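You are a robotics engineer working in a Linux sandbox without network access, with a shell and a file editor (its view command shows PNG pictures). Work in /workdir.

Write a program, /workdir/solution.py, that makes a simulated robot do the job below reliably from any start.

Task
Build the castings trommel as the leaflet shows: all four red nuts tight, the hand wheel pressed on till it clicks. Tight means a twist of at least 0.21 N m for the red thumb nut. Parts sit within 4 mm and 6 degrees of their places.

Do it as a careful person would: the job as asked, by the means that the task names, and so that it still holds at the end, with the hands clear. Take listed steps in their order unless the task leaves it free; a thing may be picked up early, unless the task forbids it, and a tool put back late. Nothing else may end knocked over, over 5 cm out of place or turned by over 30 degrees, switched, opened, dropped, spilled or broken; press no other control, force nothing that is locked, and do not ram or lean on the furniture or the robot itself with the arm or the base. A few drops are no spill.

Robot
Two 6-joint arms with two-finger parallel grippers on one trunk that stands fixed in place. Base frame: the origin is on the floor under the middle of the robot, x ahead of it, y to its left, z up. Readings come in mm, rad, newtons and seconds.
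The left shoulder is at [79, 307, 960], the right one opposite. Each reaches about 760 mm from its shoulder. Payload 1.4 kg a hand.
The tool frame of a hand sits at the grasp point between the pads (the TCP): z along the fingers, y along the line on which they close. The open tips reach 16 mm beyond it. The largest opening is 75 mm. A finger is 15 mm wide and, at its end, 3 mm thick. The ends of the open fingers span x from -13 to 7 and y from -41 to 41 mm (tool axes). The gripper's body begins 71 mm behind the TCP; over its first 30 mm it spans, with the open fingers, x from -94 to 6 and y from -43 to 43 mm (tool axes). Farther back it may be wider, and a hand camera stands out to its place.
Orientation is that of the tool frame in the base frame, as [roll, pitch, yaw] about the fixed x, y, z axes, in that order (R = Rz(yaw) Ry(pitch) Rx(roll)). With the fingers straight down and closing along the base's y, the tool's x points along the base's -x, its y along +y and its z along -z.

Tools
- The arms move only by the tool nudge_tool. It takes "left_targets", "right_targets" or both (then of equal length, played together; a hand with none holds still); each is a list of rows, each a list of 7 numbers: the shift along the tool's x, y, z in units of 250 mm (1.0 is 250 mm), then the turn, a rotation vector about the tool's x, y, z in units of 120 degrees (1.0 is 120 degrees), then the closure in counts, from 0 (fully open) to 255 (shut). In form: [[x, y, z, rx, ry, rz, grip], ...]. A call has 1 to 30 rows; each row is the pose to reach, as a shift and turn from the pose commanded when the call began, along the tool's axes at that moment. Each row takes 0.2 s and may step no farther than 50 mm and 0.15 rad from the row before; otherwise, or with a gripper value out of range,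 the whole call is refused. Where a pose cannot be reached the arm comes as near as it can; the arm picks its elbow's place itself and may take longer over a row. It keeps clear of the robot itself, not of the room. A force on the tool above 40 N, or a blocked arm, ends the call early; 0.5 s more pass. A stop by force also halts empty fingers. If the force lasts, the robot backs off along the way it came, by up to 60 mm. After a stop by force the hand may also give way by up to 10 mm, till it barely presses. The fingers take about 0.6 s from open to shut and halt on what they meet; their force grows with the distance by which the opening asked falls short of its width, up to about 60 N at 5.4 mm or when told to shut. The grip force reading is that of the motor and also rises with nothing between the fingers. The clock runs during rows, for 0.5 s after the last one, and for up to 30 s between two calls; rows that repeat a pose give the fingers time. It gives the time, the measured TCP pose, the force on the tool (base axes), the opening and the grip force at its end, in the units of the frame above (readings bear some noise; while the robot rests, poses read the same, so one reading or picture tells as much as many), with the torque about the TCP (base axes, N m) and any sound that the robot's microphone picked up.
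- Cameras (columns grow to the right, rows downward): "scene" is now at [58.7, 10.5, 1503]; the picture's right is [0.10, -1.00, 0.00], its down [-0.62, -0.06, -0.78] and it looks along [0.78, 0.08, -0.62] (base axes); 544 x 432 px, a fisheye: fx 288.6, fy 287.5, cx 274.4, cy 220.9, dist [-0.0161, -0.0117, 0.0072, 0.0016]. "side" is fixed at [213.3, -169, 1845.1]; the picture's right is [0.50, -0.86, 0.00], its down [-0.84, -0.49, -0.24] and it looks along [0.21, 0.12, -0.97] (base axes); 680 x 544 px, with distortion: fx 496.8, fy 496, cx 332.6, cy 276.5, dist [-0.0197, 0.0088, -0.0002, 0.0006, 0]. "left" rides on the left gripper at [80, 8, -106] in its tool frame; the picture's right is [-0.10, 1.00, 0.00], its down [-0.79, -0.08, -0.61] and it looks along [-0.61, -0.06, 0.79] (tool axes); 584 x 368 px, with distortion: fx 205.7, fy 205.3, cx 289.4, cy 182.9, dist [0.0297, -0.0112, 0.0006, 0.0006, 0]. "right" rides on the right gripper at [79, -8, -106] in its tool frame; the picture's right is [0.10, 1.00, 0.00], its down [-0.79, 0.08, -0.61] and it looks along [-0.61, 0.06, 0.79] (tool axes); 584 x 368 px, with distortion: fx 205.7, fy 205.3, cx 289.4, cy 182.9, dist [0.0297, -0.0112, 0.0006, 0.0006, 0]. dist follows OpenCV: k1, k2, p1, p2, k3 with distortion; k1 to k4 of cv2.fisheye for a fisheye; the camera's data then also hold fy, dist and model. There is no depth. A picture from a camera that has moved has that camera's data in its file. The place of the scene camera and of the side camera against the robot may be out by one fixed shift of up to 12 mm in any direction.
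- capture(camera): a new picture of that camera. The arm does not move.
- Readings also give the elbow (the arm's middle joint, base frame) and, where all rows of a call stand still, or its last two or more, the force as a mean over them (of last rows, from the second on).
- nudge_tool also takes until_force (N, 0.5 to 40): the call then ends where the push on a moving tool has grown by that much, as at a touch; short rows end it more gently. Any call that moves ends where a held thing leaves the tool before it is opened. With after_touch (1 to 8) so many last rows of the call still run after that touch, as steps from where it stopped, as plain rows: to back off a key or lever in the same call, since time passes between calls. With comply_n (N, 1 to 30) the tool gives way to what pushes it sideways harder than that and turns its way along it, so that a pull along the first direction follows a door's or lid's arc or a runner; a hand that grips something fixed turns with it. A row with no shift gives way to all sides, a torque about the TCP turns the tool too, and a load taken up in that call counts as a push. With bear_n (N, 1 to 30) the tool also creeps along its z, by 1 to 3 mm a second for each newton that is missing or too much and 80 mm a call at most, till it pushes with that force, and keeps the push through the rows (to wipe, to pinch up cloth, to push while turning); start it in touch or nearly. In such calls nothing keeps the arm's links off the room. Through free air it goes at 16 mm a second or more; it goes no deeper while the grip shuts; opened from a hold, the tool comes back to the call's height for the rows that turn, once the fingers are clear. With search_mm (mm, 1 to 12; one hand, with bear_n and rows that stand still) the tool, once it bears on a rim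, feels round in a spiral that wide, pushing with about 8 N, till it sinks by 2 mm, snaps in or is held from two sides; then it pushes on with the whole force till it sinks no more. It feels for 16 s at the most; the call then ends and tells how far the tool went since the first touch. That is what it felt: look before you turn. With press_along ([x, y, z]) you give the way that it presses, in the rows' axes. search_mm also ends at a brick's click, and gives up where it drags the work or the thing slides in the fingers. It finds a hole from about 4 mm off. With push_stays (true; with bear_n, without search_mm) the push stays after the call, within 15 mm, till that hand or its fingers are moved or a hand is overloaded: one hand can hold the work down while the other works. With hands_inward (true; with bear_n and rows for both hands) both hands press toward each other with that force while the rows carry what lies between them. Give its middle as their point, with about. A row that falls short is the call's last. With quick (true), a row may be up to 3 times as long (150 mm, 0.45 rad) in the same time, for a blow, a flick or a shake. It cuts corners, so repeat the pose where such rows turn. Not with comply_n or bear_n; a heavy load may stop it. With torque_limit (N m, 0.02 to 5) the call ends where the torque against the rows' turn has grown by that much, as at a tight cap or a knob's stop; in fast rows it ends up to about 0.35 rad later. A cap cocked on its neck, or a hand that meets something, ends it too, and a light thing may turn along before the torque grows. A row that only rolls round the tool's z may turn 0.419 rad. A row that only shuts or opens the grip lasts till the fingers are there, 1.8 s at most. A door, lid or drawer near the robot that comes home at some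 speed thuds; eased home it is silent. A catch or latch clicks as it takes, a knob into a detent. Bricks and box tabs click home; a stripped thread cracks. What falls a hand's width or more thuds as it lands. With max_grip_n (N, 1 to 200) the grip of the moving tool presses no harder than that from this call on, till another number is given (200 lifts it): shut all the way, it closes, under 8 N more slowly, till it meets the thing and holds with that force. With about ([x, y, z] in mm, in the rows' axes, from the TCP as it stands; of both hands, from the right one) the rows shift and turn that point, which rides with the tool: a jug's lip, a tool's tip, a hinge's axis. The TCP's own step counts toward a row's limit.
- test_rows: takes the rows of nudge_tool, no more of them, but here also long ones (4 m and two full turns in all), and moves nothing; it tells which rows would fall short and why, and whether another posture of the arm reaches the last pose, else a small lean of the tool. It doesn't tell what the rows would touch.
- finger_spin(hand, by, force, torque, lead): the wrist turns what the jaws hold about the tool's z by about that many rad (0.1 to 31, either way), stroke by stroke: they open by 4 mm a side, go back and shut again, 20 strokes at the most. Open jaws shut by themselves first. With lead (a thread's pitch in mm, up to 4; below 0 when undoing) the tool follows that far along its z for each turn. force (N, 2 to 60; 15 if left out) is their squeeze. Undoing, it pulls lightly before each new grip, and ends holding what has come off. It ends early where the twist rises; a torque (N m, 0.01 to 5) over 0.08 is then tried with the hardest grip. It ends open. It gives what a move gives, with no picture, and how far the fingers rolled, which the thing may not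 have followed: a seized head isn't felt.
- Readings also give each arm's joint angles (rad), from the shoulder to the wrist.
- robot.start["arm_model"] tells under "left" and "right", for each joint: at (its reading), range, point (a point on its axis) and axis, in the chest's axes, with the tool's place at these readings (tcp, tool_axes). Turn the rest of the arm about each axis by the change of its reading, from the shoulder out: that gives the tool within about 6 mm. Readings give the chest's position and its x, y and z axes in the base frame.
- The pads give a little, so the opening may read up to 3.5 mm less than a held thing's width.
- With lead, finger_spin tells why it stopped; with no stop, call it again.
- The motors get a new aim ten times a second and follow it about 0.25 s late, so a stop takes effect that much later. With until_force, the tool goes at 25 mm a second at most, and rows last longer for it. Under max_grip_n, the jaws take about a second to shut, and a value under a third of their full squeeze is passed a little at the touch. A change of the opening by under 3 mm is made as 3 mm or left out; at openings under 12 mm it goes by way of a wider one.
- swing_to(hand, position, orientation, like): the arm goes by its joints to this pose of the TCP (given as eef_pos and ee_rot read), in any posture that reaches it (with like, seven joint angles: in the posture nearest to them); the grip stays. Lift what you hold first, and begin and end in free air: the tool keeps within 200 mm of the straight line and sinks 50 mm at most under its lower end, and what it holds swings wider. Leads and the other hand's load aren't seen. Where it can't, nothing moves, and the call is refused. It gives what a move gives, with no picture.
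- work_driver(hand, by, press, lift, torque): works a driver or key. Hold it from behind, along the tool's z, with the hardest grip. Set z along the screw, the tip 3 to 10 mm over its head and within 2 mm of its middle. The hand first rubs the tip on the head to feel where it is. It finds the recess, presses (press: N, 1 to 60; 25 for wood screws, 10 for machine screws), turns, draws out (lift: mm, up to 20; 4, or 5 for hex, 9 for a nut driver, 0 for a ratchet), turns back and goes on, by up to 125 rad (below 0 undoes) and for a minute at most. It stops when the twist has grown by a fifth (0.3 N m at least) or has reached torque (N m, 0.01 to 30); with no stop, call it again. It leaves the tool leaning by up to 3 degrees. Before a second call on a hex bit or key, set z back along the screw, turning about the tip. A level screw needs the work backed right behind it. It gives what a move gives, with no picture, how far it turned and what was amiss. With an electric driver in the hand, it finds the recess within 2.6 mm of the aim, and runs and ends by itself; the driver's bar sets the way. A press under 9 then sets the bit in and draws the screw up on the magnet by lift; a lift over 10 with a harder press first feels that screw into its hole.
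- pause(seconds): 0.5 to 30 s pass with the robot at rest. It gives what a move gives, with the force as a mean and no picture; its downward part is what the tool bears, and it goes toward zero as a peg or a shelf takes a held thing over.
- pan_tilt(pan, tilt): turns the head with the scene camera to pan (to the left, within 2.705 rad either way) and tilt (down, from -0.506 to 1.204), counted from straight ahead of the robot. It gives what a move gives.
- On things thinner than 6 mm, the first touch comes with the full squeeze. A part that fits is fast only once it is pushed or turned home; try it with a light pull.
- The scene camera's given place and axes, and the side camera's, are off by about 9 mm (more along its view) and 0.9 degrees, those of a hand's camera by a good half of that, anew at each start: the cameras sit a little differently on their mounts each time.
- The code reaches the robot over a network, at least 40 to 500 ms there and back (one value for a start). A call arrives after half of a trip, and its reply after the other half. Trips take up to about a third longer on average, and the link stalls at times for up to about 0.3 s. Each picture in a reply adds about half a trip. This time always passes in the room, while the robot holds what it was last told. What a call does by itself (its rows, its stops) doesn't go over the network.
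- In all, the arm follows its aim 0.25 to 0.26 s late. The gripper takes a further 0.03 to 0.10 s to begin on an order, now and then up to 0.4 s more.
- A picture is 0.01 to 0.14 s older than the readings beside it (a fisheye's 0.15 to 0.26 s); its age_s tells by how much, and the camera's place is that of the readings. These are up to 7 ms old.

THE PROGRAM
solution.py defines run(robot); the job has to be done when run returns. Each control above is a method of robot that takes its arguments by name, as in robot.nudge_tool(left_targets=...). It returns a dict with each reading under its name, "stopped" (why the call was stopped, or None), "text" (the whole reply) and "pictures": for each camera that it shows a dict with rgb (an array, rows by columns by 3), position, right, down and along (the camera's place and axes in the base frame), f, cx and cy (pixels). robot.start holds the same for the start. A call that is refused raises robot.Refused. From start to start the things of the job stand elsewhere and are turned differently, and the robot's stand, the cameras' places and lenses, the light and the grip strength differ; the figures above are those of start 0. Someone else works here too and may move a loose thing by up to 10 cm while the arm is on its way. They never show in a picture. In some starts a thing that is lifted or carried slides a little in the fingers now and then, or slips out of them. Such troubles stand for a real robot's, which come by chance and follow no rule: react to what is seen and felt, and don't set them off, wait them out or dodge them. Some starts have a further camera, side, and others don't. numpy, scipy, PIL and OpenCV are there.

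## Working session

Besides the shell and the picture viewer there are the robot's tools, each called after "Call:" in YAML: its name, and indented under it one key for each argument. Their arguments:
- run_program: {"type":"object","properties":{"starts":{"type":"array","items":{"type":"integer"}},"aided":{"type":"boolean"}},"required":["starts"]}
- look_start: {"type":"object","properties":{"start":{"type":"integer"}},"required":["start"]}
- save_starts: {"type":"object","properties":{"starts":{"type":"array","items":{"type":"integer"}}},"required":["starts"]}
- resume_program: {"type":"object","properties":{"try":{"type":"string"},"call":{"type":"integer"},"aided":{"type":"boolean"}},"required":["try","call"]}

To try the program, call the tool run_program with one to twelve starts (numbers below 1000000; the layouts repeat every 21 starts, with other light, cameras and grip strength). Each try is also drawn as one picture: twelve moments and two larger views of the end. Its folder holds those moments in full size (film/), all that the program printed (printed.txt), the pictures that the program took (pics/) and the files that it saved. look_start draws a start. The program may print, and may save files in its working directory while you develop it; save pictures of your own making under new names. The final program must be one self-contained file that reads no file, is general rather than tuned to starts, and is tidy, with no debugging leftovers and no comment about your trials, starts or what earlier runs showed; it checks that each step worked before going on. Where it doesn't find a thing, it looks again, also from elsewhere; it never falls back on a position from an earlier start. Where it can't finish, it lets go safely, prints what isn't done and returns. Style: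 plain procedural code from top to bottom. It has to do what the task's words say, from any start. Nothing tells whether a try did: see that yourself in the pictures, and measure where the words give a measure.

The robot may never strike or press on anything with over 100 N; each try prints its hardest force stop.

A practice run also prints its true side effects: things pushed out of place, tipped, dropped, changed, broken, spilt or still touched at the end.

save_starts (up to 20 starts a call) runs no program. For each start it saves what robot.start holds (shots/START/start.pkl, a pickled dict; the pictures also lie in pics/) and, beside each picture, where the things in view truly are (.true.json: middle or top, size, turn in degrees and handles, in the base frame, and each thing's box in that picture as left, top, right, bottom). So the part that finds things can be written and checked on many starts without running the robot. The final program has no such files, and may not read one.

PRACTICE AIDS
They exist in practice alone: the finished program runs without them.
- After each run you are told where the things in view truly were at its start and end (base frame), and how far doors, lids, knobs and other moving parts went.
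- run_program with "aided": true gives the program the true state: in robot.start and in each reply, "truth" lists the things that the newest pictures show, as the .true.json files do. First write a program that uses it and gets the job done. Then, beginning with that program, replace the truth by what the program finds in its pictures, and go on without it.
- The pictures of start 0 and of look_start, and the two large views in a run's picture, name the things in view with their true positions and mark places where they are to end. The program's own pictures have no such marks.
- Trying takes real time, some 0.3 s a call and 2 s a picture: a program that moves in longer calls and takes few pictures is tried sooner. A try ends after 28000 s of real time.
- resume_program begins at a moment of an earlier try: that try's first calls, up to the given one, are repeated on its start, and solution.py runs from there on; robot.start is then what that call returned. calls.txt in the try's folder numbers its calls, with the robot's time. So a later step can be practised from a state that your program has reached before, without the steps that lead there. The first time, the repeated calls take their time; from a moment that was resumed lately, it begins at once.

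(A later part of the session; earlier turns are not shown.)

```bash
cd /workdir && ls -la . src runs | head -120
```

```text
.:
total 76
drwxr-xr-x  8 agent agent  4096 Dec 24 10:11 .
drwxr-xr-x 22 root  root   4096 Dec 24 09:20 ..
-rw-r--r--  1 agent agent  4091 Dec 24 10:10 common.py
-rw-r--r--  1 agent agent   985 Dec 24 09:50 dev.py
-rw-r--r--  1 agent agent  3011 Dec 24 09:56 dims.json
-rw-r--r--  1 agent agent   861 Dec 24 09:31 kin.py
-rw-r--r--  1 agent agent   810 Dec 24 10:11 load.py
drwxr-xr-x  2 agent agent  4096 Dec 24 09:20 pics
-rw-r--r--  1 agent agent  5366 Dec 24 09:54 pm.py
drwxr-xr-x 27 agent agent  4096 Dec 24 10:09 runs
drwxr-xr-x 42 agent agent  4096 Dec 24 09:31 shots
-rw-r--r--  1 agent agent 12233 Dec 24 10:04 solution.py
drwxr-xr-x  2 agent agent  4096 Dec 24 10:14 src
drwxr-xr-x  3 agent agent  4096 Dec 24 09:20 start0
drwxr-xr-x  2 agent agent  4096 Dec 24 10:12 tmp

runs:
total 108
drwxr-xr-x 27 agent agent 4096 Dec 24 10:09 .
drwxr-xr-x  8 agent agent 4096 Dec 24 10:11 ..
drwxr-xr-x  4 agent agent 4096 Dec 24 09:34 003_start12
drwxr-xr-x  4 agent agent 4096 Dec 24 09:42 004_start33
drwxr-xr-x  4 agent agent 4096 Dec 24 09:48 005_start33
drwxr-xr-x  4 agent agent 4096 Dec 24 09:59 006_start33
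drwxr-xr-x  4 agent agent 4096 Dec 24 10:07 007_start0
drwxr-xr-x  4 agent agent 4096 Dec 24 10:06 007_start1
drwxr-xr-x  4 agent agent 4096 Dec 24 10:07 007_start10
drwxr-xr-x  4 agent agent 4096 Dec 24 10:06 007_start11
drwxr-xr-x  4 agent agent 4096 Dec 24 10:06 007_start2
drwxr-xr-x  4 agent agent 4096 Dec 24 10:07 007_start3
drwxr-xr-x  4 agent agent 4096 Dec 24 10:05 007_start4
drwxr-xr-x  4 agent agent 4096 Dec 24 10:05 007_start5
drwxr-xr-x  4 agent agent 4096 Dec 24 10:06 007_start6
drwxr-xr-x  4 agent agent 4096 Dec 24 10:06 007_start7
drwxr-xr-x  4 agent agent 4096 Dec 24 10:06 007_start8
drwxr-xr-x  4 agent agent 4096 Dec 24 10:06 007_start9
drwxr-xr-x  4 agent agent 4096 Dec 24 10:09 008_start12
drwxr-xr-x  4 agent agent 4096 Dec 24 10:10 008_start13
drwxr-xr-x  4 agent agent 4096 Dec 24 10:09 008_start14
drwxr-xr-x  4 agent agent 4096 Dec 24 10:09 008_start15
drwxr-xr-x  4 agent agent 4096 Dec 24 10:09 008_start16
drwxr-xr-x  4 agent agent 4096 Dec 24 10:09 008_start17
drwxr-xr-x  4 agent agent 4096 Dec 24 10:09 008_start18
drwxr-xr-x  4 agent agent 4096 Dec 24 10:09 008_start19
drwxr-xr-x  4 agent agent 4096 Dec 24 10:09 008_start20

src:
total 80
drwxr-xr-x 2 agent agent  4096 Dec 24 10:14 .
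drwxr-xr-x 8 agent agent  4096 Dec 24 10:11 ..
-rw-r--r-- 1 agent agent  7209 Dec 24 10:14 a_geom.py
-rw-r--r-- 1 agent agent  2049 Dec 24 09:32 arm0.py
-rw-r--r-- 1 agent agent  6017 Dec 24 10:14 b_parts.py
-rw-r--r-- 1 agent agent  9516 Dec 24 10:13 c_see.py
-rw-r--r-- 1 agent agent  1914 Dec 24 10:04 d_arm.py
-rw-r--r-- 1 agent agent  1485 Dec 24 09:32 e1.py
-rw-r--r-- 1 agent agent  1470 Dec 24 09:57 e2.py
-rw-r--r-- 1 agent agent  3208 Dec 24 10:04 e3.py
-rw-r--r-- 1 agent agent  7533 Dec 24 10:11 e_know.py
-rw-r--r-- 1 agent agent  3497 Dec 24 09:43 ex.py
-rw-r--r-- 1 agent agent 11891 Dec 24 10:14 f_find.py
```

```bash
cd /workdir && cat src/a_geom.py src/b_parts.py
```

```text
"""Builds the castings trommel in the order of its leaflet.

Every part has a small solid model.  The models are matched to the edges in the pictures, which gives the
places of the parts and the errors of the arms.  Lengths are in mm, poses are 4 x 4 matrices.
"""
import cv2
import numpy as np
from numpy.linalg import inv
from scipy.linalg import block_diag
from scipy.spatial import ConvexHull
from scipy.spatial.transform import Rotation

PI = np.pi
DEG = PI / 180
X, Y, Z = np.eye(3)


# ---------------------------------------------------------------- poses

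def rotv(v):
    return cv2.Rodrigues(np.asarray(v, float).reshape(3, 1))[0]


def logr(R):
    return Rotation.from_matrix(R[:3, :3]).as_rotvec()


def pose(R=np.eye(3), p=(0, 0, 0)):
    T = np.eye(4)
    T[:3, :3], T[:3, 3] = R[:3, :3], p
    return T


def at(x=0.0, y=0.0, z=0.0):
    T = np.zeros(np.broadcast(x, y, z).shape + (4, 4)) + np.eye(4)
    T[..., 0, 3], T[..., 1, 3], T[..., 2, 3] = x, y, z
    return T


def turn(i, j, a):
    T = np.zeros(np.shape(a) + (4, 4)) + np.eye(4)
    T[..., i, i] = T[..., j, j] = np.cos(a)
    T[..., j, i] = np.sin(a)
    T[..., i, j] = -T[..., j, i]
    return T


def rx(a):
    return turn(1, 2, a)


def ry(a):
    return turn(2, 0, a)


def rz(a):
    return turn(0, 1, a)


def apply(T, points):
    moved = np.asarray(points) @ np.swapaxes(T[..., :3, :3], -1, -2)
    return moved + (T[..., :3, 3] if np.ndim(points) == 1 else T[..., None, :3, 3])


def norm(v):
    return np.linalg.norm(v, axis=-1)


def unit(v):
    v = np.asarray(v, float)
    return v / (norm(v)[..., None] + 1e-12)


def angle(a, b):
    return np.arccos(np.clip(unit(a) @ unit(b), -1, 1))


def wrap(a, period=2 * PI):
    return (a + period / 2) % period - period / 2


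def yaw_of(T):
    return np.arctan2(T[1, 0], T[0, 0])


def twist(d, centre):
    """The motion that shifts by d[:3] and turns by d[3:] about the centre."""
    R = rotv(d[3:])
    return pose(R, centre - R @ centre + d[:3])


def twist_of(M, centre):
    return np.r_[apply(M, centre) - centre, logr(M)]


def recentre(old, new):
    """The matrix that takes a small twist about one point to the same twist about another."""
    A = np.eye(6)
    A[:3, 3:] = np.cross(np.eye(3), np.asarray(old) - new)
    return A


def between(A, B, s):
    return twist(s * twist_of(B @ inv(A), A[:3, 3]), A[:3, 3]) @ A


def spread(*sigmas):
    """A covariance from three lengths and three angles in degrees."""
    return np.diag((np.array(sigmas, float) * [1, 1, 1, DEG, DEG, DEG]) ** 2)


def turned(C, T):
    A = np.kron(np.eye(2), T[:3, :3])
    return A @ C @ A.T


# ---------------------------------------------------------------- solids

def loft(low, high):
    """The convex solid between two polygons: its face planes and its edges with their two face normals."""
    low, high = np.array(low, float), np.array(high, float)
    middle = (low.mean(0) + high.mean(0)) / 2
    low2, high2 = np.roll(low, -1, 0), np.roll(high, -1, 0)
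    normals = unit(np.r_[np.cross(high2 - low, high - low2), [np.cross(low, low2).sum(0), np.cross(high, high2).sum(0)]])
    anchors = np.r_[low, [low[0], high[0]]]
    normals *= np.sign(((anchors - middle) * normals).sum(1))[:, None]
    sides = normals[:-2]
    edges = np.r_[np.stack([low, low2, sides, 0 * sides + normals[-2]], 1),
                  np.stack([high, high2, sides, 0 * sides + normals[-1]], 1),
                  np.stack([low, high, sides, np.roll(sides, 1, 0)], 1)]
    return np.c_[normals, (normals * anchors).sum(1)], edges


def prism(outline, z0, z1, T=np.eye(4), top=None):
    top = outline if top is None else top
    return loft(apply(T, [(x, y, z0) for x, y in outline]), apply(T, [(x, y, z1) for x, y in top]))


def box(x0, x1, y0, y1, z0, z1, T=np.eye(4)):
    return prism([(x0, y0), (x1, y0), (x1, y1), (x0, y1)], z0, z1, T)


def circle(r, n):
    return [(r * np.cos(a), r * np.sin(a)) for a in np.arange(n) * 2 * PI / n]


def rod(r, z0, z1, T=np.eye(4)):
    return prism(circle(r, 16 if r < 7 else 28 if r < 35 else 64), z0, z1, T)


def inside(shape, points):
    within = np.maximum.reduceat(points @ shape['planes'][:, :3].T - shape['planes'][:, 3], shape['first'], 1) < 0
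    return (within[:, 0::2] & ~within[:, 1::2]).any(1)


def make_shape(pieces, step=2.5):
    """A shape from pieces (paint, solid) or (paint, solid, hollow), with points along its edges."""
    nothing = (np.array([[0, 0, 1, -1e4], [0, 0, -1, -1e4]]), np.zeros((0, 4, 3)))
    solids = [s for piece in pieces for s in (piece[1], piece[2] if len(piece) > 2 else nothing)]
    shape = dict(planes=np.concatenate([s[0] for s in solids]), paint=np.array([PAINTS[p[0]] for p in pieces]),
                 first=np.cumsum([0] + [len(s[0]) for s in solids[:-1]]))
    edges = np.concatenate([s[1] for s in solids])
    sharp = (edges[:, 2] * edges[:, 3]).sum(1) < 0.68
    keep = sharp | np.concatenate([np.full(len(s[1]), k % 2 == 0) for k, s in enumerate(solids)])
    edges, sharp = edges[keep], sharp[keep]
    counts = np.ceil(norm(edges[:, 1] - edges[:, 0]) / step - 0.03).astype(int).clip(1)
    index = np.repeat(np.arange(len(edges)), counts)
    share = np.concatenate([(np.arange(n) + 0.5) / n for n in counts])[:, None]
    a, b, n1, n2 = edges[index].transpose(1, 0, 2)
    points, along = a + share * (b - a), unit(b - a)
    filled = sum(inside(shape, points + 0.4 * (np.cos(t) * n1 + np.sin(t) * np.cross(along, n1))).astype(int)
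                 for t in (np.arange(12) + 0.5) * PI / 6)
    real = np.where(sharp[index], filled % 6 != 0, filled <= 6)
    shape.update(points=points[real], along=along[real], n1=n1[real], n2=n2[real], sharp=sharp[index][real])
    shape['corners'] = edges[ConvexHull(edges[:, 0]).vertices, 0]
    shape['centre'] = (points.min(0) + points.max(0)) / 2
    shape['radius'] = norm(points - shape['centre']).max() + step
    return shape


def cast(things, origin, rays):
    """For each ray the distance to the first thing that it meets, that thing's number and its paint."""
    depth, owner, paint = np.full(len(rays), 1e5), np.full(len(rays), -1), np.zeros((len(rays), 3))
    for k, thing in enumerate(things):
        shape, T = thing['shape'], thing['T']
        to = apply(T, shape['centre']) - origin
        near = np.flatnonzero(to @ to - np.maximum(rays @ to, 0) ** 2 < shape['radius'] ** 2)
        if not len(near):
            continue
        normals = shape['planes'][:, :3]
        slope = (rays[near] @ T[:3, :3] @ normals.T + 1e-12).astype(np.float32)
        t = (shape['planes'][:, 3] - normals @ apply(inv(T), origin)).astype(np.float32) / slope
        enter = np.maximum.reduceat(np.where(slope < 0, t, -1e6), shape['first'], 1)
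        leave = np.minimum.reduceat(np.where(slope > 0, t, 1e6), shape['first'], 1)
        hit = enter[:, 0::2]
        hit = np.where((enter[:, 1::2] < hit + 0.01) & (hit < leave[:, 1::2]), leave[:, 1::2] + 0.01, hit)
        hit = np.where((hit < leave[:, 0::2]) & (hit > 0), hit, 1e6)
        first = hit.min(1) < depth[near]
        near = near[first]
        depth[near], owner[near], paint[near] = hit.min(1)[first], k, shape['paint'][hit.argmin(1)[first]]
    return depth, owner, paint



# ---------------------------------------------------------------- the parts

PAINTS = dict(grey=(-0.1, 0.01, 0), steel=(-0.3, -0.05, 0.05), white=(0.1, 0.02, 0.02), black=(-1.3, 0.05, 0.02),
              wood=(0.07, 0.14, 0.22), beech=(-0.14, 0.29, 0.4), yellow=(-0.25, 0.18, 0.85), orange=(-0.25, 0.52, 0.47),
              red=(-0.35, 0.65, 0.14), green=(-0.55, -0.32, 0.15), blue=(-0.5, -0.43, -0.46))
TABLE, BOARD = 740.0, 9.0
STUDS, RODS, SOCKET = [(-85, 0), (85, 0)], [(-45, 76.2), (45, 76.2)], (-128.8, 0)
CRADLES = [(x, y) for x in (114, 52) for y in (12.4, 78.4)]
POST_PEGS = [(-119, -1.5), (-69, -1.5)]
PEGS = [(x, y, 3.2, 21) for x in (-119, -59) for y in (-73, -138)] + [(x, y, 3.4, 34) for x, y in POST_PEGS] + [(31, 42, 5, 19)]


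def rounded(a, b, r):
    return [(sx * (a - r + r * np.cos(t)), sy * (b - r + r * np.sin(t)))
            for sx, sy in ((1, 1), (-1, 1), (-1, -1), (1, -1)) for t in (np.arange(4) * PI / 6)[::sx * sy]]


def lobed(r, n):
    return [(r * np.cos(a + b), r * np.sin(a + b)) for a in (np.arange(n) + 0.5) * 2 * PI / n for b in (-0.75 / n, 0.75 / n)]


def forks(paint, T, z0, floor, top):
    """The two slotted cheeks that bear a roller."""
    pieces = []
    for x0, x1 in ((10.6, 15), (-15, -10.6)):
        pieces.append((paint, box(x0, x1, -11, 11, z0, floor, T)))
        pieces += [(paint, prism([(4 * s, floor), (11 * s, floor), (11 * s, top), (6.5 * s, top), (4 * s, top - 4)], x0, x1,
                                 T @ rz(PI / 2) @ rx(PI / 2))) for s in (1, -1)]
    return pieces


def socket(paint, T):
    return paint, box(-14.2, 14.2, -14.2, 14.2, 0, 24, T), box(-10.2, 10.2, -10.2, 10.2, 0, 24.05, T)


def bed_pieces():
    pieces = [('green', box(-152, 152, -92, 92, 4, 13.8)), socket('green', at(*SOCKET, 13.8))]
    pieces += [('green', box(x - 1.2, x + 1.2, -59.6, 59.6, 13.8, 18.6)) for x in (-102.4, -67.8, 0, 67.8, 102.4, 150)]
    pieces += [('green', box(x0, x1, y - 1.2, y + 1.2, 13.8, 18.6)) for y in (58.4, -58.4) for x0, x1 in ((-66.6, 66.6), (103.6, 148.8))]
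    return pieces + [('steel', rod(3.4, 13.8, 42, at(*p))) for p in STUDS] + [('steel', rod(3.8, 13.8, 140, at(*p))) for p in RODS]


def pan_pieces(paint, half):
    return [(paint, prism(rounded(half, 55, 5), 0, 32), prism(rounded(half - 1.8, 53.2, 3.2), 2, 32.05))]


def drum_pieces():
    return ([('blue', rod(56, z, z + 10), rod(43, z - 0.05, z + 10.05)) for z in (0, 85, 170)]
            + [('blue', rod(12, 170, 192)), ('steel', rod(6, 192, 204)), ('grey', rod(46, 10, 170), rod(45, 9.95, 170.05))])


def hopper_pieces():
    side = rx(PI / 2)
    return [('grey', prism([(-13, 0), (5, 0), (5, 77), (-13, 81.6)], -9, 9, side)),
            ('grey', prism([(-30, 86), (30, 70.5), (30, 94), (8, 130), (-30, 130)], -28, 28, side),
             prism([(-28.2, 87.3), (30.05, 72.3), (30.05, 94.02), (8.03, 130.05), (-28.2, 130.05)], -26.2, 26.2, side))]


def finger_pieces(side, sections):
    cuts = [[(x0, side * y0, z), (x1, side * y0, z), (x1, side * y1, z), (x0, side * y1, z)] for z, x0, x1, y0, y1 in sections]
    return [('black', loft(a, b)) for a, b in zip(cuts, cuts[1:])]


SHAPES = dict(
    table=make_shape([('grey', box(0, 1500, -1500, 1500, -0.5, 0))], 12),
    leaflet=make_shape([('white', box(0, 1, -212, 212, 0, 335, ry(30 * DEG)))], 8),
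    left_board=make_shape([('wood', box(-142, 142, -170, 170, 0, BOARD)), socket('wood', at(-61.5, -79, 5))]
                          + [piece for p in CRADLES for piece in forks('wood', at(*p), BOARD, 26, 36)], 4),
    right_board=make_shape([('wood', box(-142, 142, -170, 170, 0, BOARD))]
                           + [('wood', rod(r, BOARD, top, at(x, y))) for x, y, r, top in PEGS], 4),
    bed=make_shape(bed_pieces(), 3),
    stand=make_shape([('grey', box(-15, 15, -58, 58, 0, 12), rod(5.2, -0.05, 12.05))]
                     + forks('grey', at(0, 42), 12, 41.4, 53) + forks('grey', at(0, -42), 12, 41.4, 53), 2),
    roller=make_shape([('yellow', rod(14.8, -7.6, 7.6)), ('yellow', rod(18, 7.6, 9.1)), ('yellow', rod(18, -9.1, -7.6)),
                       ('steel', rod(3.3, -16, 16))], 2),
    nut=make_shape([('red', rod(9.1, 0, 6.2)), ('red', prism(lobed(15, 6), 6.2, 14.6)),
                    ('red', prism(lobed(15, 6), 14.6, 16, top=lobed(13.8, 6)), rod(4.3, 14, 16.05))], 2),
    post=make_shape([('white', rod(9, 0, 94), rod(4.6, -0.05, 94.05))]),
    black_pan=make_shape(pan_pieces('black', 30)),
    orange_pan=make_shape(pan_pieces('orange', 30)),
    white_pan=make_shape(pan_pieces('white', 20.5)),
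    brush=make_shape([piece for s in (1, -1) for piece in (
        ('beech', box(0, 78 * s, -2, 20, 0, 16), rod(5.2, -0.05, 16.05, at(45 * s, 9))),
        ('black', box(10.6 * s, 74 * s, -19.3, -2, 0.3, 11.3)))]),
    drum=make_shape(drum_pieces(), 4),
    hopper=make_shape(hopper_pieces()),
    wheel=make_shape([('black', rod(12, 0, 14.4)), ('black', rod(27.2, 14.4, 23.2)),
                      ('black', prism(circle(27.2, 28), 23.2, 25.2, top=circle(25.4, 28)))]))

FINGER = [(13.7, -4.5, 7.4, -0.6, 2.3), (-10.4, -26, 7.9, 0.1, 6), (-22.9, -35.3, 8.1, 0.6, 10.2), (-35.4, -46.1, 8.3, 1.1, 15.6)]
FINGERS = [make_shape(finger_pieces(side, FINGER), 1.5) for side in (1, -1)]
FINGER_ROOTS = [make_shape(finger_pieces(side, [(-33, -48, 9, 0, 16), (-56, -80, 9, 0, 29)]), 500) for side in (1, -1)]
PALM = make_shape([('black', box(-94, 8, -66, 66, -101, -55))], 500)

ON_SIDE = [rx(PI / 2), rx(-PI / 2), ry(PI / 2), ry(-PI / 2)]
OTHER_RESTS = dict(stand=[ry(PI / 2), rx(PI)], roller=[rx(PI / 2), rx(25 * DEG)], nut=[rx(PI), rx(PI / 2), rx(50 * DEG)],
                   post=[rx(PI / 2)], brush=[rx(PI), rx(-PI / 2)], drum=[rx(PI / 2)], wheel=[rx(PI), rx(43 * DEG)],
                   hopper=[rx(76 * DEG), rx(-76 * DEG), ry(70 * DEG), ry(-79 * DEG), rx(PI)] + ON_SIDE,
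                   black_pan=[ry(PI / 2), rx(PI)], orange_pan=[ry(PI / 2), rx(PI)], white_pan=[ry(PI / 2), rx(PI)])
PERIODS = dict(stand=PI, roller=PI, nut=PI / 3, black_pan=PI, orange_pan=PI, white_pan=PI)
```

```bash
cd /workdir && cat src/c_see.py src/d_arm.py src/e_know.py
```

```text
# ---------------------------------------------------------------- matching models to a picture

def make_view(picture, name):
    rgb = picture['rgb'].astype(np.float32)
    U, _, Vt = np.linalg.svd(np.array([picture['right'], picture['down'], picture['along']]).T)
    given = pose(U @ Vt, picture['position'])
    return dict(name=name, rgb=cv2.GaussianBlur(rgb, (0, 0), 0.55), given=given, T=given, slopes={},
                focal=np.array([picture['f'], picture.get('fy', picture['f'])]), middle=np.array([picture['cx'], picture['cy']]),
                dist=np.array(picture.get('dist', np.zeros(5)), float), fisheye=picture.get('model') == 'fisheye')


def pixels(view, points):
    q, k = (np.asarray(points) - view['T'][:3, 3]) @ view['T'][:3, :3], view['dist']
    if view['fisheye']:
        r = norm(q[..., :2]) + 1e-9
        t = np.arctan2(r, q[..., 2])
        xy = q[..., :2] * (t * (1 + t ** 2 * (k[0] + t ** 2 * (k[1] + t ** 2 * (k[2] + t ** 2 * k[3])))) / r)[..., None]
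    else:
        a, b = np.moveaxis(q[..., :2] / np.maximum(q[..., 2:], 0.1), -1, 0)
        r2 = np.minimum(a * a + b * b, 3.5)
        s = 1 + r2 * (k[0] + r2 * (k[1] + r2 * k[4])) + np.clip(2 * k[2] * b + 2 * k[3] * a, -0.1, 0.1)
        xy = np.stack([a * s + k[3] * r2, b * s + k[2] * r2], -1)
    return xy * view['focal'] + view['middle']


def in_picture(view, uv, border=4):
    return ((uv > border) & (uv < np.array(view['rgb'].shape[1::-1]) - 1 - border)).all(-1)


def sample(image, uv):
    uv = uv.astype(np.float32)
    return cv2.remap(image, uv[..., 0], uv[..., 1], cv2.INTER_LINEAR, borderMode=cv2.BORDER_REPLICATE)


def tones(rgb):
    """Log brightness, log red over green and log green over blue: a colour cast only shifts these."""
    return np.log(rgb + 10) @ np.array([[1 / 3, 1, 0], [1 / 3, -1, 1], [1 / 3, 0, -1]], np.float32)


def outline(view, thing, scene, most=400):
    """The thing's edge points that show in the view, their normals there and the step in colour due at each."""
    shape, T, eye = thing['shape'], thing['T'], view['T'][:3, 3]
    to_eye = apply(inv(T), eye) - shape['points']
    front1, front2 = (to_eye * shape['n1']).sum(1) > 0, (to_eye * shape['n2']).sum(1) > 0
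    index = np.flatnonzero(shape['sharp'] | (front1 != front2))
    index = index[in_picture(view, pixels(view, apply(T, shape['points'][index])))]
    index = np.sort(np.random.default_rng(0).permutation(index)[:2 * most])
    points, along = apply(T, shape['points'][index]), shape['along'][index] @ T[:3, :3].T
    distance, rays = norm(points - eye), unit(points - eye)
    across = np.cross(rays, along)
    length = norm(across)
    shown = (cast(scene, eye, rays)[0] > distance - 0.8) & (length > 0.2)
    index, points, along, distance, rays, across = (a[shown] for a in (index, points, along, distance, rays, unit(across)))
    uv = pixels(view, points)
    tangent = pixels(view, points + 0.1 * along) - uv
    normal = unit(tangent)[:, ::-1] * [1, -1]
    normal *= np.sign((normal * (pixels(view, points + 0.1 * across) - uv)).sum(1))[:, None]
    side = 1.3 * across / view['focal'][0]
    _, owner, paint = cast(scene, eye, np.r_[rays + side, rays - side])
    step = paint[:len(uv)] - paint[len(uv):]
    step[:, 0] = np.sign(step[:, 0]) * np.clip(np.abs(step[:, 0]) - 0.55, 0, 0.6) * (norm(step[:, 1:]) < 0.6)
    step[norm(step) < 0.17] = 0
    masked = np.array([bool(t.get('mask')) and t is not thing for t in scene] + [False])[owner].reshape(2, -1).any(0)
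    if thing.get('rim'):
        masked |= ~step.any(1) | (shape['points'][index, 2] < thing['rim'])
    weight = np.clip(10 * norm(tangent), 0.1, 1) * np.where(step.any(1), 1, 0.6)
    found = dict(index=index, points=points, uv=uv, normal=normal, step=step, weight=weight)
    return {key: value[~masked] for key, value in found.items()}


def edge_worth(seen, step):
    """From 0 to 1, how well a step in tones that is seen matches the step that is due."""
    size = np.sqrt(seen[..., 0] ** 2 + 1.5 * (seen[..., 1] ** 2 + seen[..., 2] ** 2))
    due = (step * step).sum(-1)
    match = np.clip(2.2 * (seen * step).sum(-1) / (due + 1e-6), 0, 1)
    return size ** 2 / (size ** 2 + 0.07 ** 2) * np.where(due > 0, 0.15 + 0.85 * match, 0.8)


def shifts(view, points, centre):
    """How each point moves in the picture with a small twist of its thing."""
    slope = np.stack([pixels(view, points + 0.05 * e) - pixels(view, points - 0.05 * e) for e in np.eye(3)], -1) * 10
    return np.concatenate([slope, np.cross((points - centre)[:, None], slope)], -1)


def coarse_worth(view, uv, normal, step, blur):
    if blur not in view['slopes']:
        image = cv2.GaussianBlur(tones(view['rgb']), (0, 0), blur)
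        view['slopes'][blur] = [cv2.Sobel(image, -1, a, 1 - a) * (blur + 0.5) / 4 for a in (1, 0)]
    du, dv = (sample(image, uv) for image in view['slopes'][blur])
    normal = normal.astype(np.float32)
    return edge_worth(du * normal[..., :1] + dv * normal[..., 1:], 1.4 * step.astype(np.float32))


def guesses(view, edge, centre, C, count):
    """Likely twists within the covariance C, by trying many and narrowing in on the best few."""
    rng = np.random.default_rng(0)
    some = rng.choice(len(edge['uv']), min(len(edge['uv']), 160), replace=False, p=edge['weight'] / edge['weight'].sum())
    points, normal, step = edge['points'][some], edge['normal'][some], edge['step'][some]
    J, root = shifts(view, points, centre), np.linalg.cholesky(C + 1e-12 * np.eye(6))
    moves = J.reshape(-1, 6) @ root / np.sqrt(len(some))
    gain, axes = np.linalg.eigh(moves.T @ moves)
    reach = np.sqrt(gain.sum())
    if reach < 2.0:
        return [np.zeros(6)]
    tries = rng.normal(size=(int(np.clip(120 * reach, 300, 2000)), 6)) * 1.2
    for blur in (4.0, 2.5, 1.5, 1.0)[0 if reach > 14 else 1 if reach > 6 else 2:]:
        d = tries @ root.T
        moved = (points - centre) @ Rotation.from_rotvec(d[:, 3:]).as_matrix().transpose(0, 2, 1) + (centre + d[:, :3])[:, None]
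        score = coarse_worth(view, pixels(view, moved), normal, step, blur).mean(1) - 0.003 * (tries ** 2).sum(1)
        best = []
        for _ in range(count + 3):
            best.append(tries[score.argmax()])
            score[((tries - best[-1]) @ axes) ** 2 @ gain < (1.5 * blur) ** 2] -= 1
        around = rng.normal(size=(70, 1, 6)) / np.sqrt(2 + gain / (0.5 * blur) ** 2) @ axes.T
        tries = np.r_[best, (around + best).reshape(-1, 6)]
    return list(np.array(best[:count]) @ root.T)


def edge_offsets(view, edge, reach):
    """Along each normal: the places of the picture's edges, and their worth."""
    s = np.arange(-reach - 1, reach + 1.1, 0.5)
    line = edge['uv'][:, None] + s[:, None] * edge['normal'][:, None]
    beside = edge['normal'][:, None, ::-1] * [1, -1]
    rgb = sum(sample(view['rgb'], line + k * beside) for k in (-1, 0, 1)) / 3
    tone, plain = tones(rgb), (rgb / 16) ** 1.6
    worth = edge_worth(tone[:, 6:] - tone[:, :-6], edge['step'][:, None])
    size = norm(plain[:, 3:-1] - plain[:, 1:-3])
    before, here, after = size[:, :-2], size[:, 1:-1], size[:, 2:]
    peak = (here >= before) & (here > after)
    return s[3:-3] + np.clip(0.25 * (after - before) / (2 * here - before - after + 1e-6), -0.3, 0.3), worth * peak


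def settle(view, group, scene, centre, C, d, most):
    """Moves the group from the twist d onto the nearest edges."""
    prior = np.linalg.inv(C + 1e-12 * np.eye(6))
    rest = [t for t in scene if not any(t is g for g in group)]
    for widths in ((2.2, 1.7, 1.3, 1.0), (1.1, 0.8, 0.6, 0.6, 0.6)):
        M = twist(d, centre)
        moved = [dict(t, T=M @ t['T']) for t in group]
        edge = joined([outline(view, t, rest + moved, most) for t in moved])
        if len(edge['uv']) < 8:
            return dict(d=d, centre=centre, info=np.zeros((6, 6)), pull=np.zeros(6), score=0.0, count=0.0, edge=None)
        J = (shifts(view, edge['points'], centre + d[:3]) * edge['normal'][..., None]).sum(1)
        places, worth = edge_offsets(view, edge, 3 * widths[0] // 1 + 1)
        d0 = d
        for width in widths:
            miss = places - (J @ (d - d0))[:, None]
            w = worth * np.exp(-0.5 * (miss / width) ** 2)
            total = w.sum(1)
            miss = (w * miss).sum(1) / (total + 1e-9)
            weight = edge['weight'] * total / (total + 0.25) * np.minimum(1, 120 / edge['weight'].sum()) / max(width, 0.8) ** 2
            info = J.T @ (J * weight[:, None])
            pull = J.T @ (weight * miss) + info @ d
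            d = np.linalg.solve(info + prior, pull)
    edge.update(miss=miss, fit=w.max(1), used=weight, J=J)
    return dict(d=d, centre=centre, info=info, pull=pull, edge=edge, count=edge['weight'].sum(),
                score=edge['fit'] @ edge['weight'] / (edge['weight'].sum() + 3))


def joined(edges):
    return dict({key: np.concatenate([e[key] for e in edges]) for key in edges[0]},
                member=np.concatenate([np.full(len(e['uv']), k) for k, e in enumerate(edges)]))


def match(view, group, scene, centre, C, count=3, most=400):
    """The twist about the centre, within the covariance C, that lays a rigid group of things best on the picture."""
    edge = joined([outline(view, t, scene, most) for t in group])
    starts = guesses(view, edge, centre, C, count) if len(edge['uv']) >= 8 else [np.zeros(6)]
    fits = [settle(view, group, scene, centre, C, d, most) for d in starts]
    return max(fits, key=lambda f: f['score'] - 0.002 * f['d'] @ np.linalg.solve(C + 1e-12 * np.eye(6), f['d']))



# ---------------------------------------------------------------- the arms' kinematics

LOWEST = np.array([-2.58, -1.536, 0.035, -1.536, -1.536, -2.059])
HIGHEST = np.array([2.58, 2.059, 3.054, 1.536, 1.536, 2.059])
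UPPER_ARM, FOREARM, ELBOW_BEND, WRIST = 264.0, np.hypot(60, 245), np.arctan2(60, 245), 74.0
TCP = np.array([44.1, 0, 166.3])


def links(hand, q):
    """The frames of the six joints and of the tool, as the robot reckons them."""
    q = np.moveaxis(np.asarray(q, float), -1, 0)
    frames = [at(*hand['shoulder']) @ rz(q[0])]
    for step in (at(20) @ ry(q[1]), at(z=UPPER_ARM) @ ry(q[2]), at(-60, 0, 245) @ ry(q[3]), at(z=WRIST) @ rx(q[4]), rz(q[5]),
                 at(*TCP)):
        frames.append(frames[-1] @ step)
    return frames


def plain_pose(hand, q):
    return links(hand, q)[-1]


def plain_joints(hand, T):
    """The joint angles for a tool pose. Beyond the arm's reach the elbow's angle comes out below its range."""
    x, y, z = np.moveaxis(apply(T, -TCP) - hand['shoulder'], -1, 0)
    swing = np.arctan2(y, x)
    M = rz(-swing) @ T
    pitch = (np.arctan2(M[..., 0, 2], M[..., 2, 2]) + 1) % (2 * PI) - 1
    out, up = np.hypot(x, y) - 20 - WRIST * np.sin(pitch), z - WRIST * np.cos(pitch)
    c = (out ** 2 + up ** 2 - UPPER_ARM ** 2 - FOREARM ** 2) / (2 * UPPER_ARM * FOREARM)
    bend = np.arccos(np.clip(c, -1, 1))
    lean = np.arctan2(out, up) - np.arctan2(FOREARM * np.sin(bend), UPPER_ARM + FOREARM * np.cos(bend))
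    elbow = np.where(c > 1, 1 - c, bend + ELBOW_BEND)
    return np.stack([swing, lean, elbow, pitch - lean - elbow, -np.arcsin(np.clip(M[..., 1, 2], -1, 1)),
                     np.arctan2(M[..., 1, 0], M[..., 1, 1])], -1)


def jacobian(hand, q):
    frames = links(hand, q)
    axes = np.array([T[:3, k] for T, k in zip(frames, (2, 1, 1, 1, 0, 2))])
    return np.c_[np.cross(axes, frames[-1][:3, 3] - [T[:3, 3] for T in frames[:6]]), axes].T


# ---------------------------------------------------------------- what is known: one Kalman filter over arms, cameras and things

WORLD = dict(P=np.zeros((0, 0)), blocks=[], things=[], hands=[], views=[])
SLACK = spread(0.7, 0.7, 0.7, 0.2, 0.2, 0.2)
ARM_ERRORS = block_diag(spread(8, 8, 6, 0.7, 0.7, 0.7), np.diag((np.array([0.6, 0.6, 0.6, 2.5, 1.8, 1.8, 0.3, 0.3, 0.7, 0.6]) * DEG) ** 2),
                        spread(1, 1, 1, 0.2, 0.2, 0.2), SLACK)
LANDMARKS = ('bed', 'left_board', 'right_board')


def enrol(block, C):
    block['slot'] = len(WORLD['P']) + np.arange(len(C))
    WORLD['P'] = block_diag(WORLD['P'], C)
    WORLD['blocks'].append(block)
    return block


def things_of(*kinds):
    return [thing for kind in kinds for thing in WORLD['things'] if thing['kind'] == kind]


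def the(kind):
    return things_of(kind)[0]


def centre_of(thing):
    return apply(thing['T'], thing['shape']['centre'])


def joint_errors(q):
    """How the joints' true angles differ from their readings: six offsets, and four sags under the arm's weight."""
    _, lean, elbow, bend, tip, _ = np.moveaxis(q, -1, 0)
    hand, forearm = np.sin(lean + elbow + bend) * np.cos(tip), np.sin(lean + elbow - ELBOW_BEND)
    M = np.zeros(np.shape(q) + (10,)) + np.eye(6, 10)
    M[..., 1, 6], M[..., 2, 7] = 0.85 * np.sin(lean) + 0.5 * forearm + 0.2 * hand, forearm + 0.4 * hand
    M[..., 3, 8], M[..., 4, 9] = hand, np.cos(lean + elbow + bend) * np.sin(tip)
    return M


def frame_errors(hand):
    e = hand['errors']
    return twist(e[:6], hand['shoulder']), twist(e[16:22] + e[22:], np.zeros(3))


def true_pose(hand, q):
    base, tool = frame_errors(hand)
    return base @ plain_pose(hand, q + joint_errors(q) @ hand['errors'][6:16]) @ tool


def joints_for(hand, T):
    """The joint readings at which the tool truly has this pose."""
    base, tool = frame_errors(hand)
    q = plain_joints(hand, inv(base) @ T @ inv(tool))
    return q - joint_errors(q - hand['errors'][6:12]) @ hand['errors'][6:16]


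def refresh():
    for block in WORLD['blocks']:
        if 'errors' in block:
            block['T'] = true_pose(block, block['q'])
        else:
            block['T'] = block['hand']['T'] @ block['local'] if block['hand'] else block['local']


def sway(block, centre):
    """How a block's pose, as a twist about the centre, depends on all the errors."""
    H, p, axes = np.zeros((6, len(WORLD['P']))), block['T'][:3, 3], np.kron(np.eye(2), block['T'][:3, :3])
    if 'errors' in block:
        joints = jacobian(block, block['q']) @ joint_errors(block['q'])
        H[:, block['slot']] = recentre(p, centre) @ np.c_[recentre(block['shoulder'], p), joints, axes, axes]
        return H
    if 'slot' in block:
        H[:, block['slot']] = recentre(centre_of(block), centre) @ axes
    return H + sway(block['hand'], centre) if block['hand'] else H


def doubt(thing, other):
    H = sway(thing, centre_of(thing)) - sway(other, centre_of(thing))
    return H @ WORLD['P'] @ H.T


def learn(H, info, pull, floor=np.zeros((6, 6))):
    """Takes in a measure of H times the errors, given as its information matrix and that times the measure."""
    PH = WORLD['P'] @ H.T
    gain = PH @ inv(np.eye(len(H)) + info @ (H @ PH + floor))
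    P = WORLD['P'] - gain @ info @ PH.T
    WORLD['P'] = (P + P.T) / 2
    for block in WORLD['blocks']:
        change = gain[block['slot']] @ pull
        if 'errors' in block:
            block['errors'] = block['errors'] + change
        else:
            block['local'] = block['local'] @ twist(change, block['shape']['centre'])
    refresh()


def restate(block, H, C):
    """From now on the block's errors are H times the errors so far, and more of covariance C."""
    P, slot = WORLD['P'], block['slot']
    rows = H @ P
    P[slot], P[:, slot] = rows, rows.T
    P[np.ix_(slot, slot)] = rows @ H.T + C


def suppose(thing, T, C, beside, hand=None):
    """Takes the thing to be at T, within C (in the base's axes) of its place beside another block, and held by this hand."""
    centre = apply(T, thing['shape']['centre'])
    H, back = sway(beside, centre) - (sway(hand, centre) if hand else 0), np.kron(np.eye(2), T[:3, :3].T)
    restate(thing, back @ H, back @ C @ back.T)
    thing.update(T=T, local=inv(hand['T']) @ T if hand else T, hand=hand, found=True)


def note_readings(reply):
    for hand in WORLD['hands']:
        name, s = hand['name'], -hand['side']
        j = reply[name + '_joint angles']
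        q = np.array([s * j[0], j[1], j[3], j[4], s * (j[5] - PI / 2), s * j[6]])
        read, T = pose(Rotation.from_euler('xyz', reply[name + '_ee_rot']).as_matrix(), reply[name + '_eef_pos']), plain_pose(hand, q)
        J = jacobian(hand, q)
        q = q + J.T @ np.linalg.solve(J @ J.T + np.diag([400, 400, 400, 1.5, 1.5, 1.5]) ** 2, twist_of(read @ inv(T), T[:3, 3]))
        kept = np.r_[np.ones(22), np.full(6, np.exp(-0.02 - norm(q - hand['q']) / 0.7))]
        H = np.zeros((28, len(WORLD['P'])))
        H[:, hand['slot']] = np.diag(kept)
        restate(hand, H, ARM_ERRORS * (1 - kept ** 2))
        hand.update(q=q, errors=hand['errors'] * kept, width=reply[name + '_width'], torque=np.array(reply[name + '_ft_torque']))
    refresh()


def add_camera(name, local, C, hand=None):
    return enrol(dict(name=name, local=local, T=local, hand=hand, shape=dict(centre=np.zeros(3))), C)


def add_hands(start):
    for name, side, mount in (('left', 1, (-0.4966, -0.5472, 1.601)), ('right', -1, (-0.534, -0.484, 1.4153))):
        hand = enrol(dict(name=name, side=side, shoulder=np.array([60, 300 * side, 960.0]), q=np.zeros(6), errors=np.zeros(28),
                          opening=75.0, holds=None), ARM_ERRORS)
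        hand['camera'] = add_camera(name, pose(rotv(mount), (79.5, 7.8 * side, -106.4)), spread(4, 4, 4.5, 0.35, 0.35, 0.35), hand)
        WORLD['hands'].append(hand)
    note_readings(start)


def add_thing(kind):
    thing = enrol(dict(kind=kind, shape=SHAPES[kind], local=np.eye(4), T=np.eye(4), hand=None, found=False, place=None), np.eye(6))
    WORLD['things'].append(thing)
    return thing


def known():
    return [thing for thing in WORLD['things'] if thing['found']]


def fingers_of(hand, shapes=FINGERS):
    return [dict(shape=shape, T=hand['T'] @ at(0, side * hand['width'] / 2), hand=hand, mask=True, rim=-33)
            for side, shape in zip((1, -1), shapes)]


def scene_of(camera):
    hand = camera['hand']
    return known() + (fingers_of(hand) + fingers_of(hand, FINGER_ROOTS) + [dict(shape=PALM, T=hand['T'], mask=True)] if hand else [])


def measure(view, group, least=0.4, loose=np.zeros((6, 6)), rough=1.0):
    """Matches a rigid group of things to the view and, if they fit well enough, learns from it. Returns the fit."""
    camera, centre = view['camera'], centre_of(group[0])
    view['T'] = camera['T']
    H = sway(group[0], centre) - sway(camera, centre)
    sight, size = centre - camera['T'][:3, 3], group[0]['shape']['radius']
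    blur = rough * (0.15 + 0.2 * norm(sight) / view['focal'][0])
    floor = block_diag(np.eye(3) + np.outer(sight, sight) * (0.6 / size) ** 2, np.eye(3) / size ** 2) * blur ** 2
    fit = match(view, group, scene_of(camera), centre, 1.5 * H @ WORLD['P'] @ H.T + floor + loose, most=max(400 // len(group), 120))
    fit['good'] = fit['score'] > least
    if fit['good']:
        if loose.any():
            suppose(group[0], group[0]['T'], loose, group[0], group[0]['hand'])
        learn(H, fit['info'], fit['pull'], floor)
        view['T'] = camera['T']
    return fit
```

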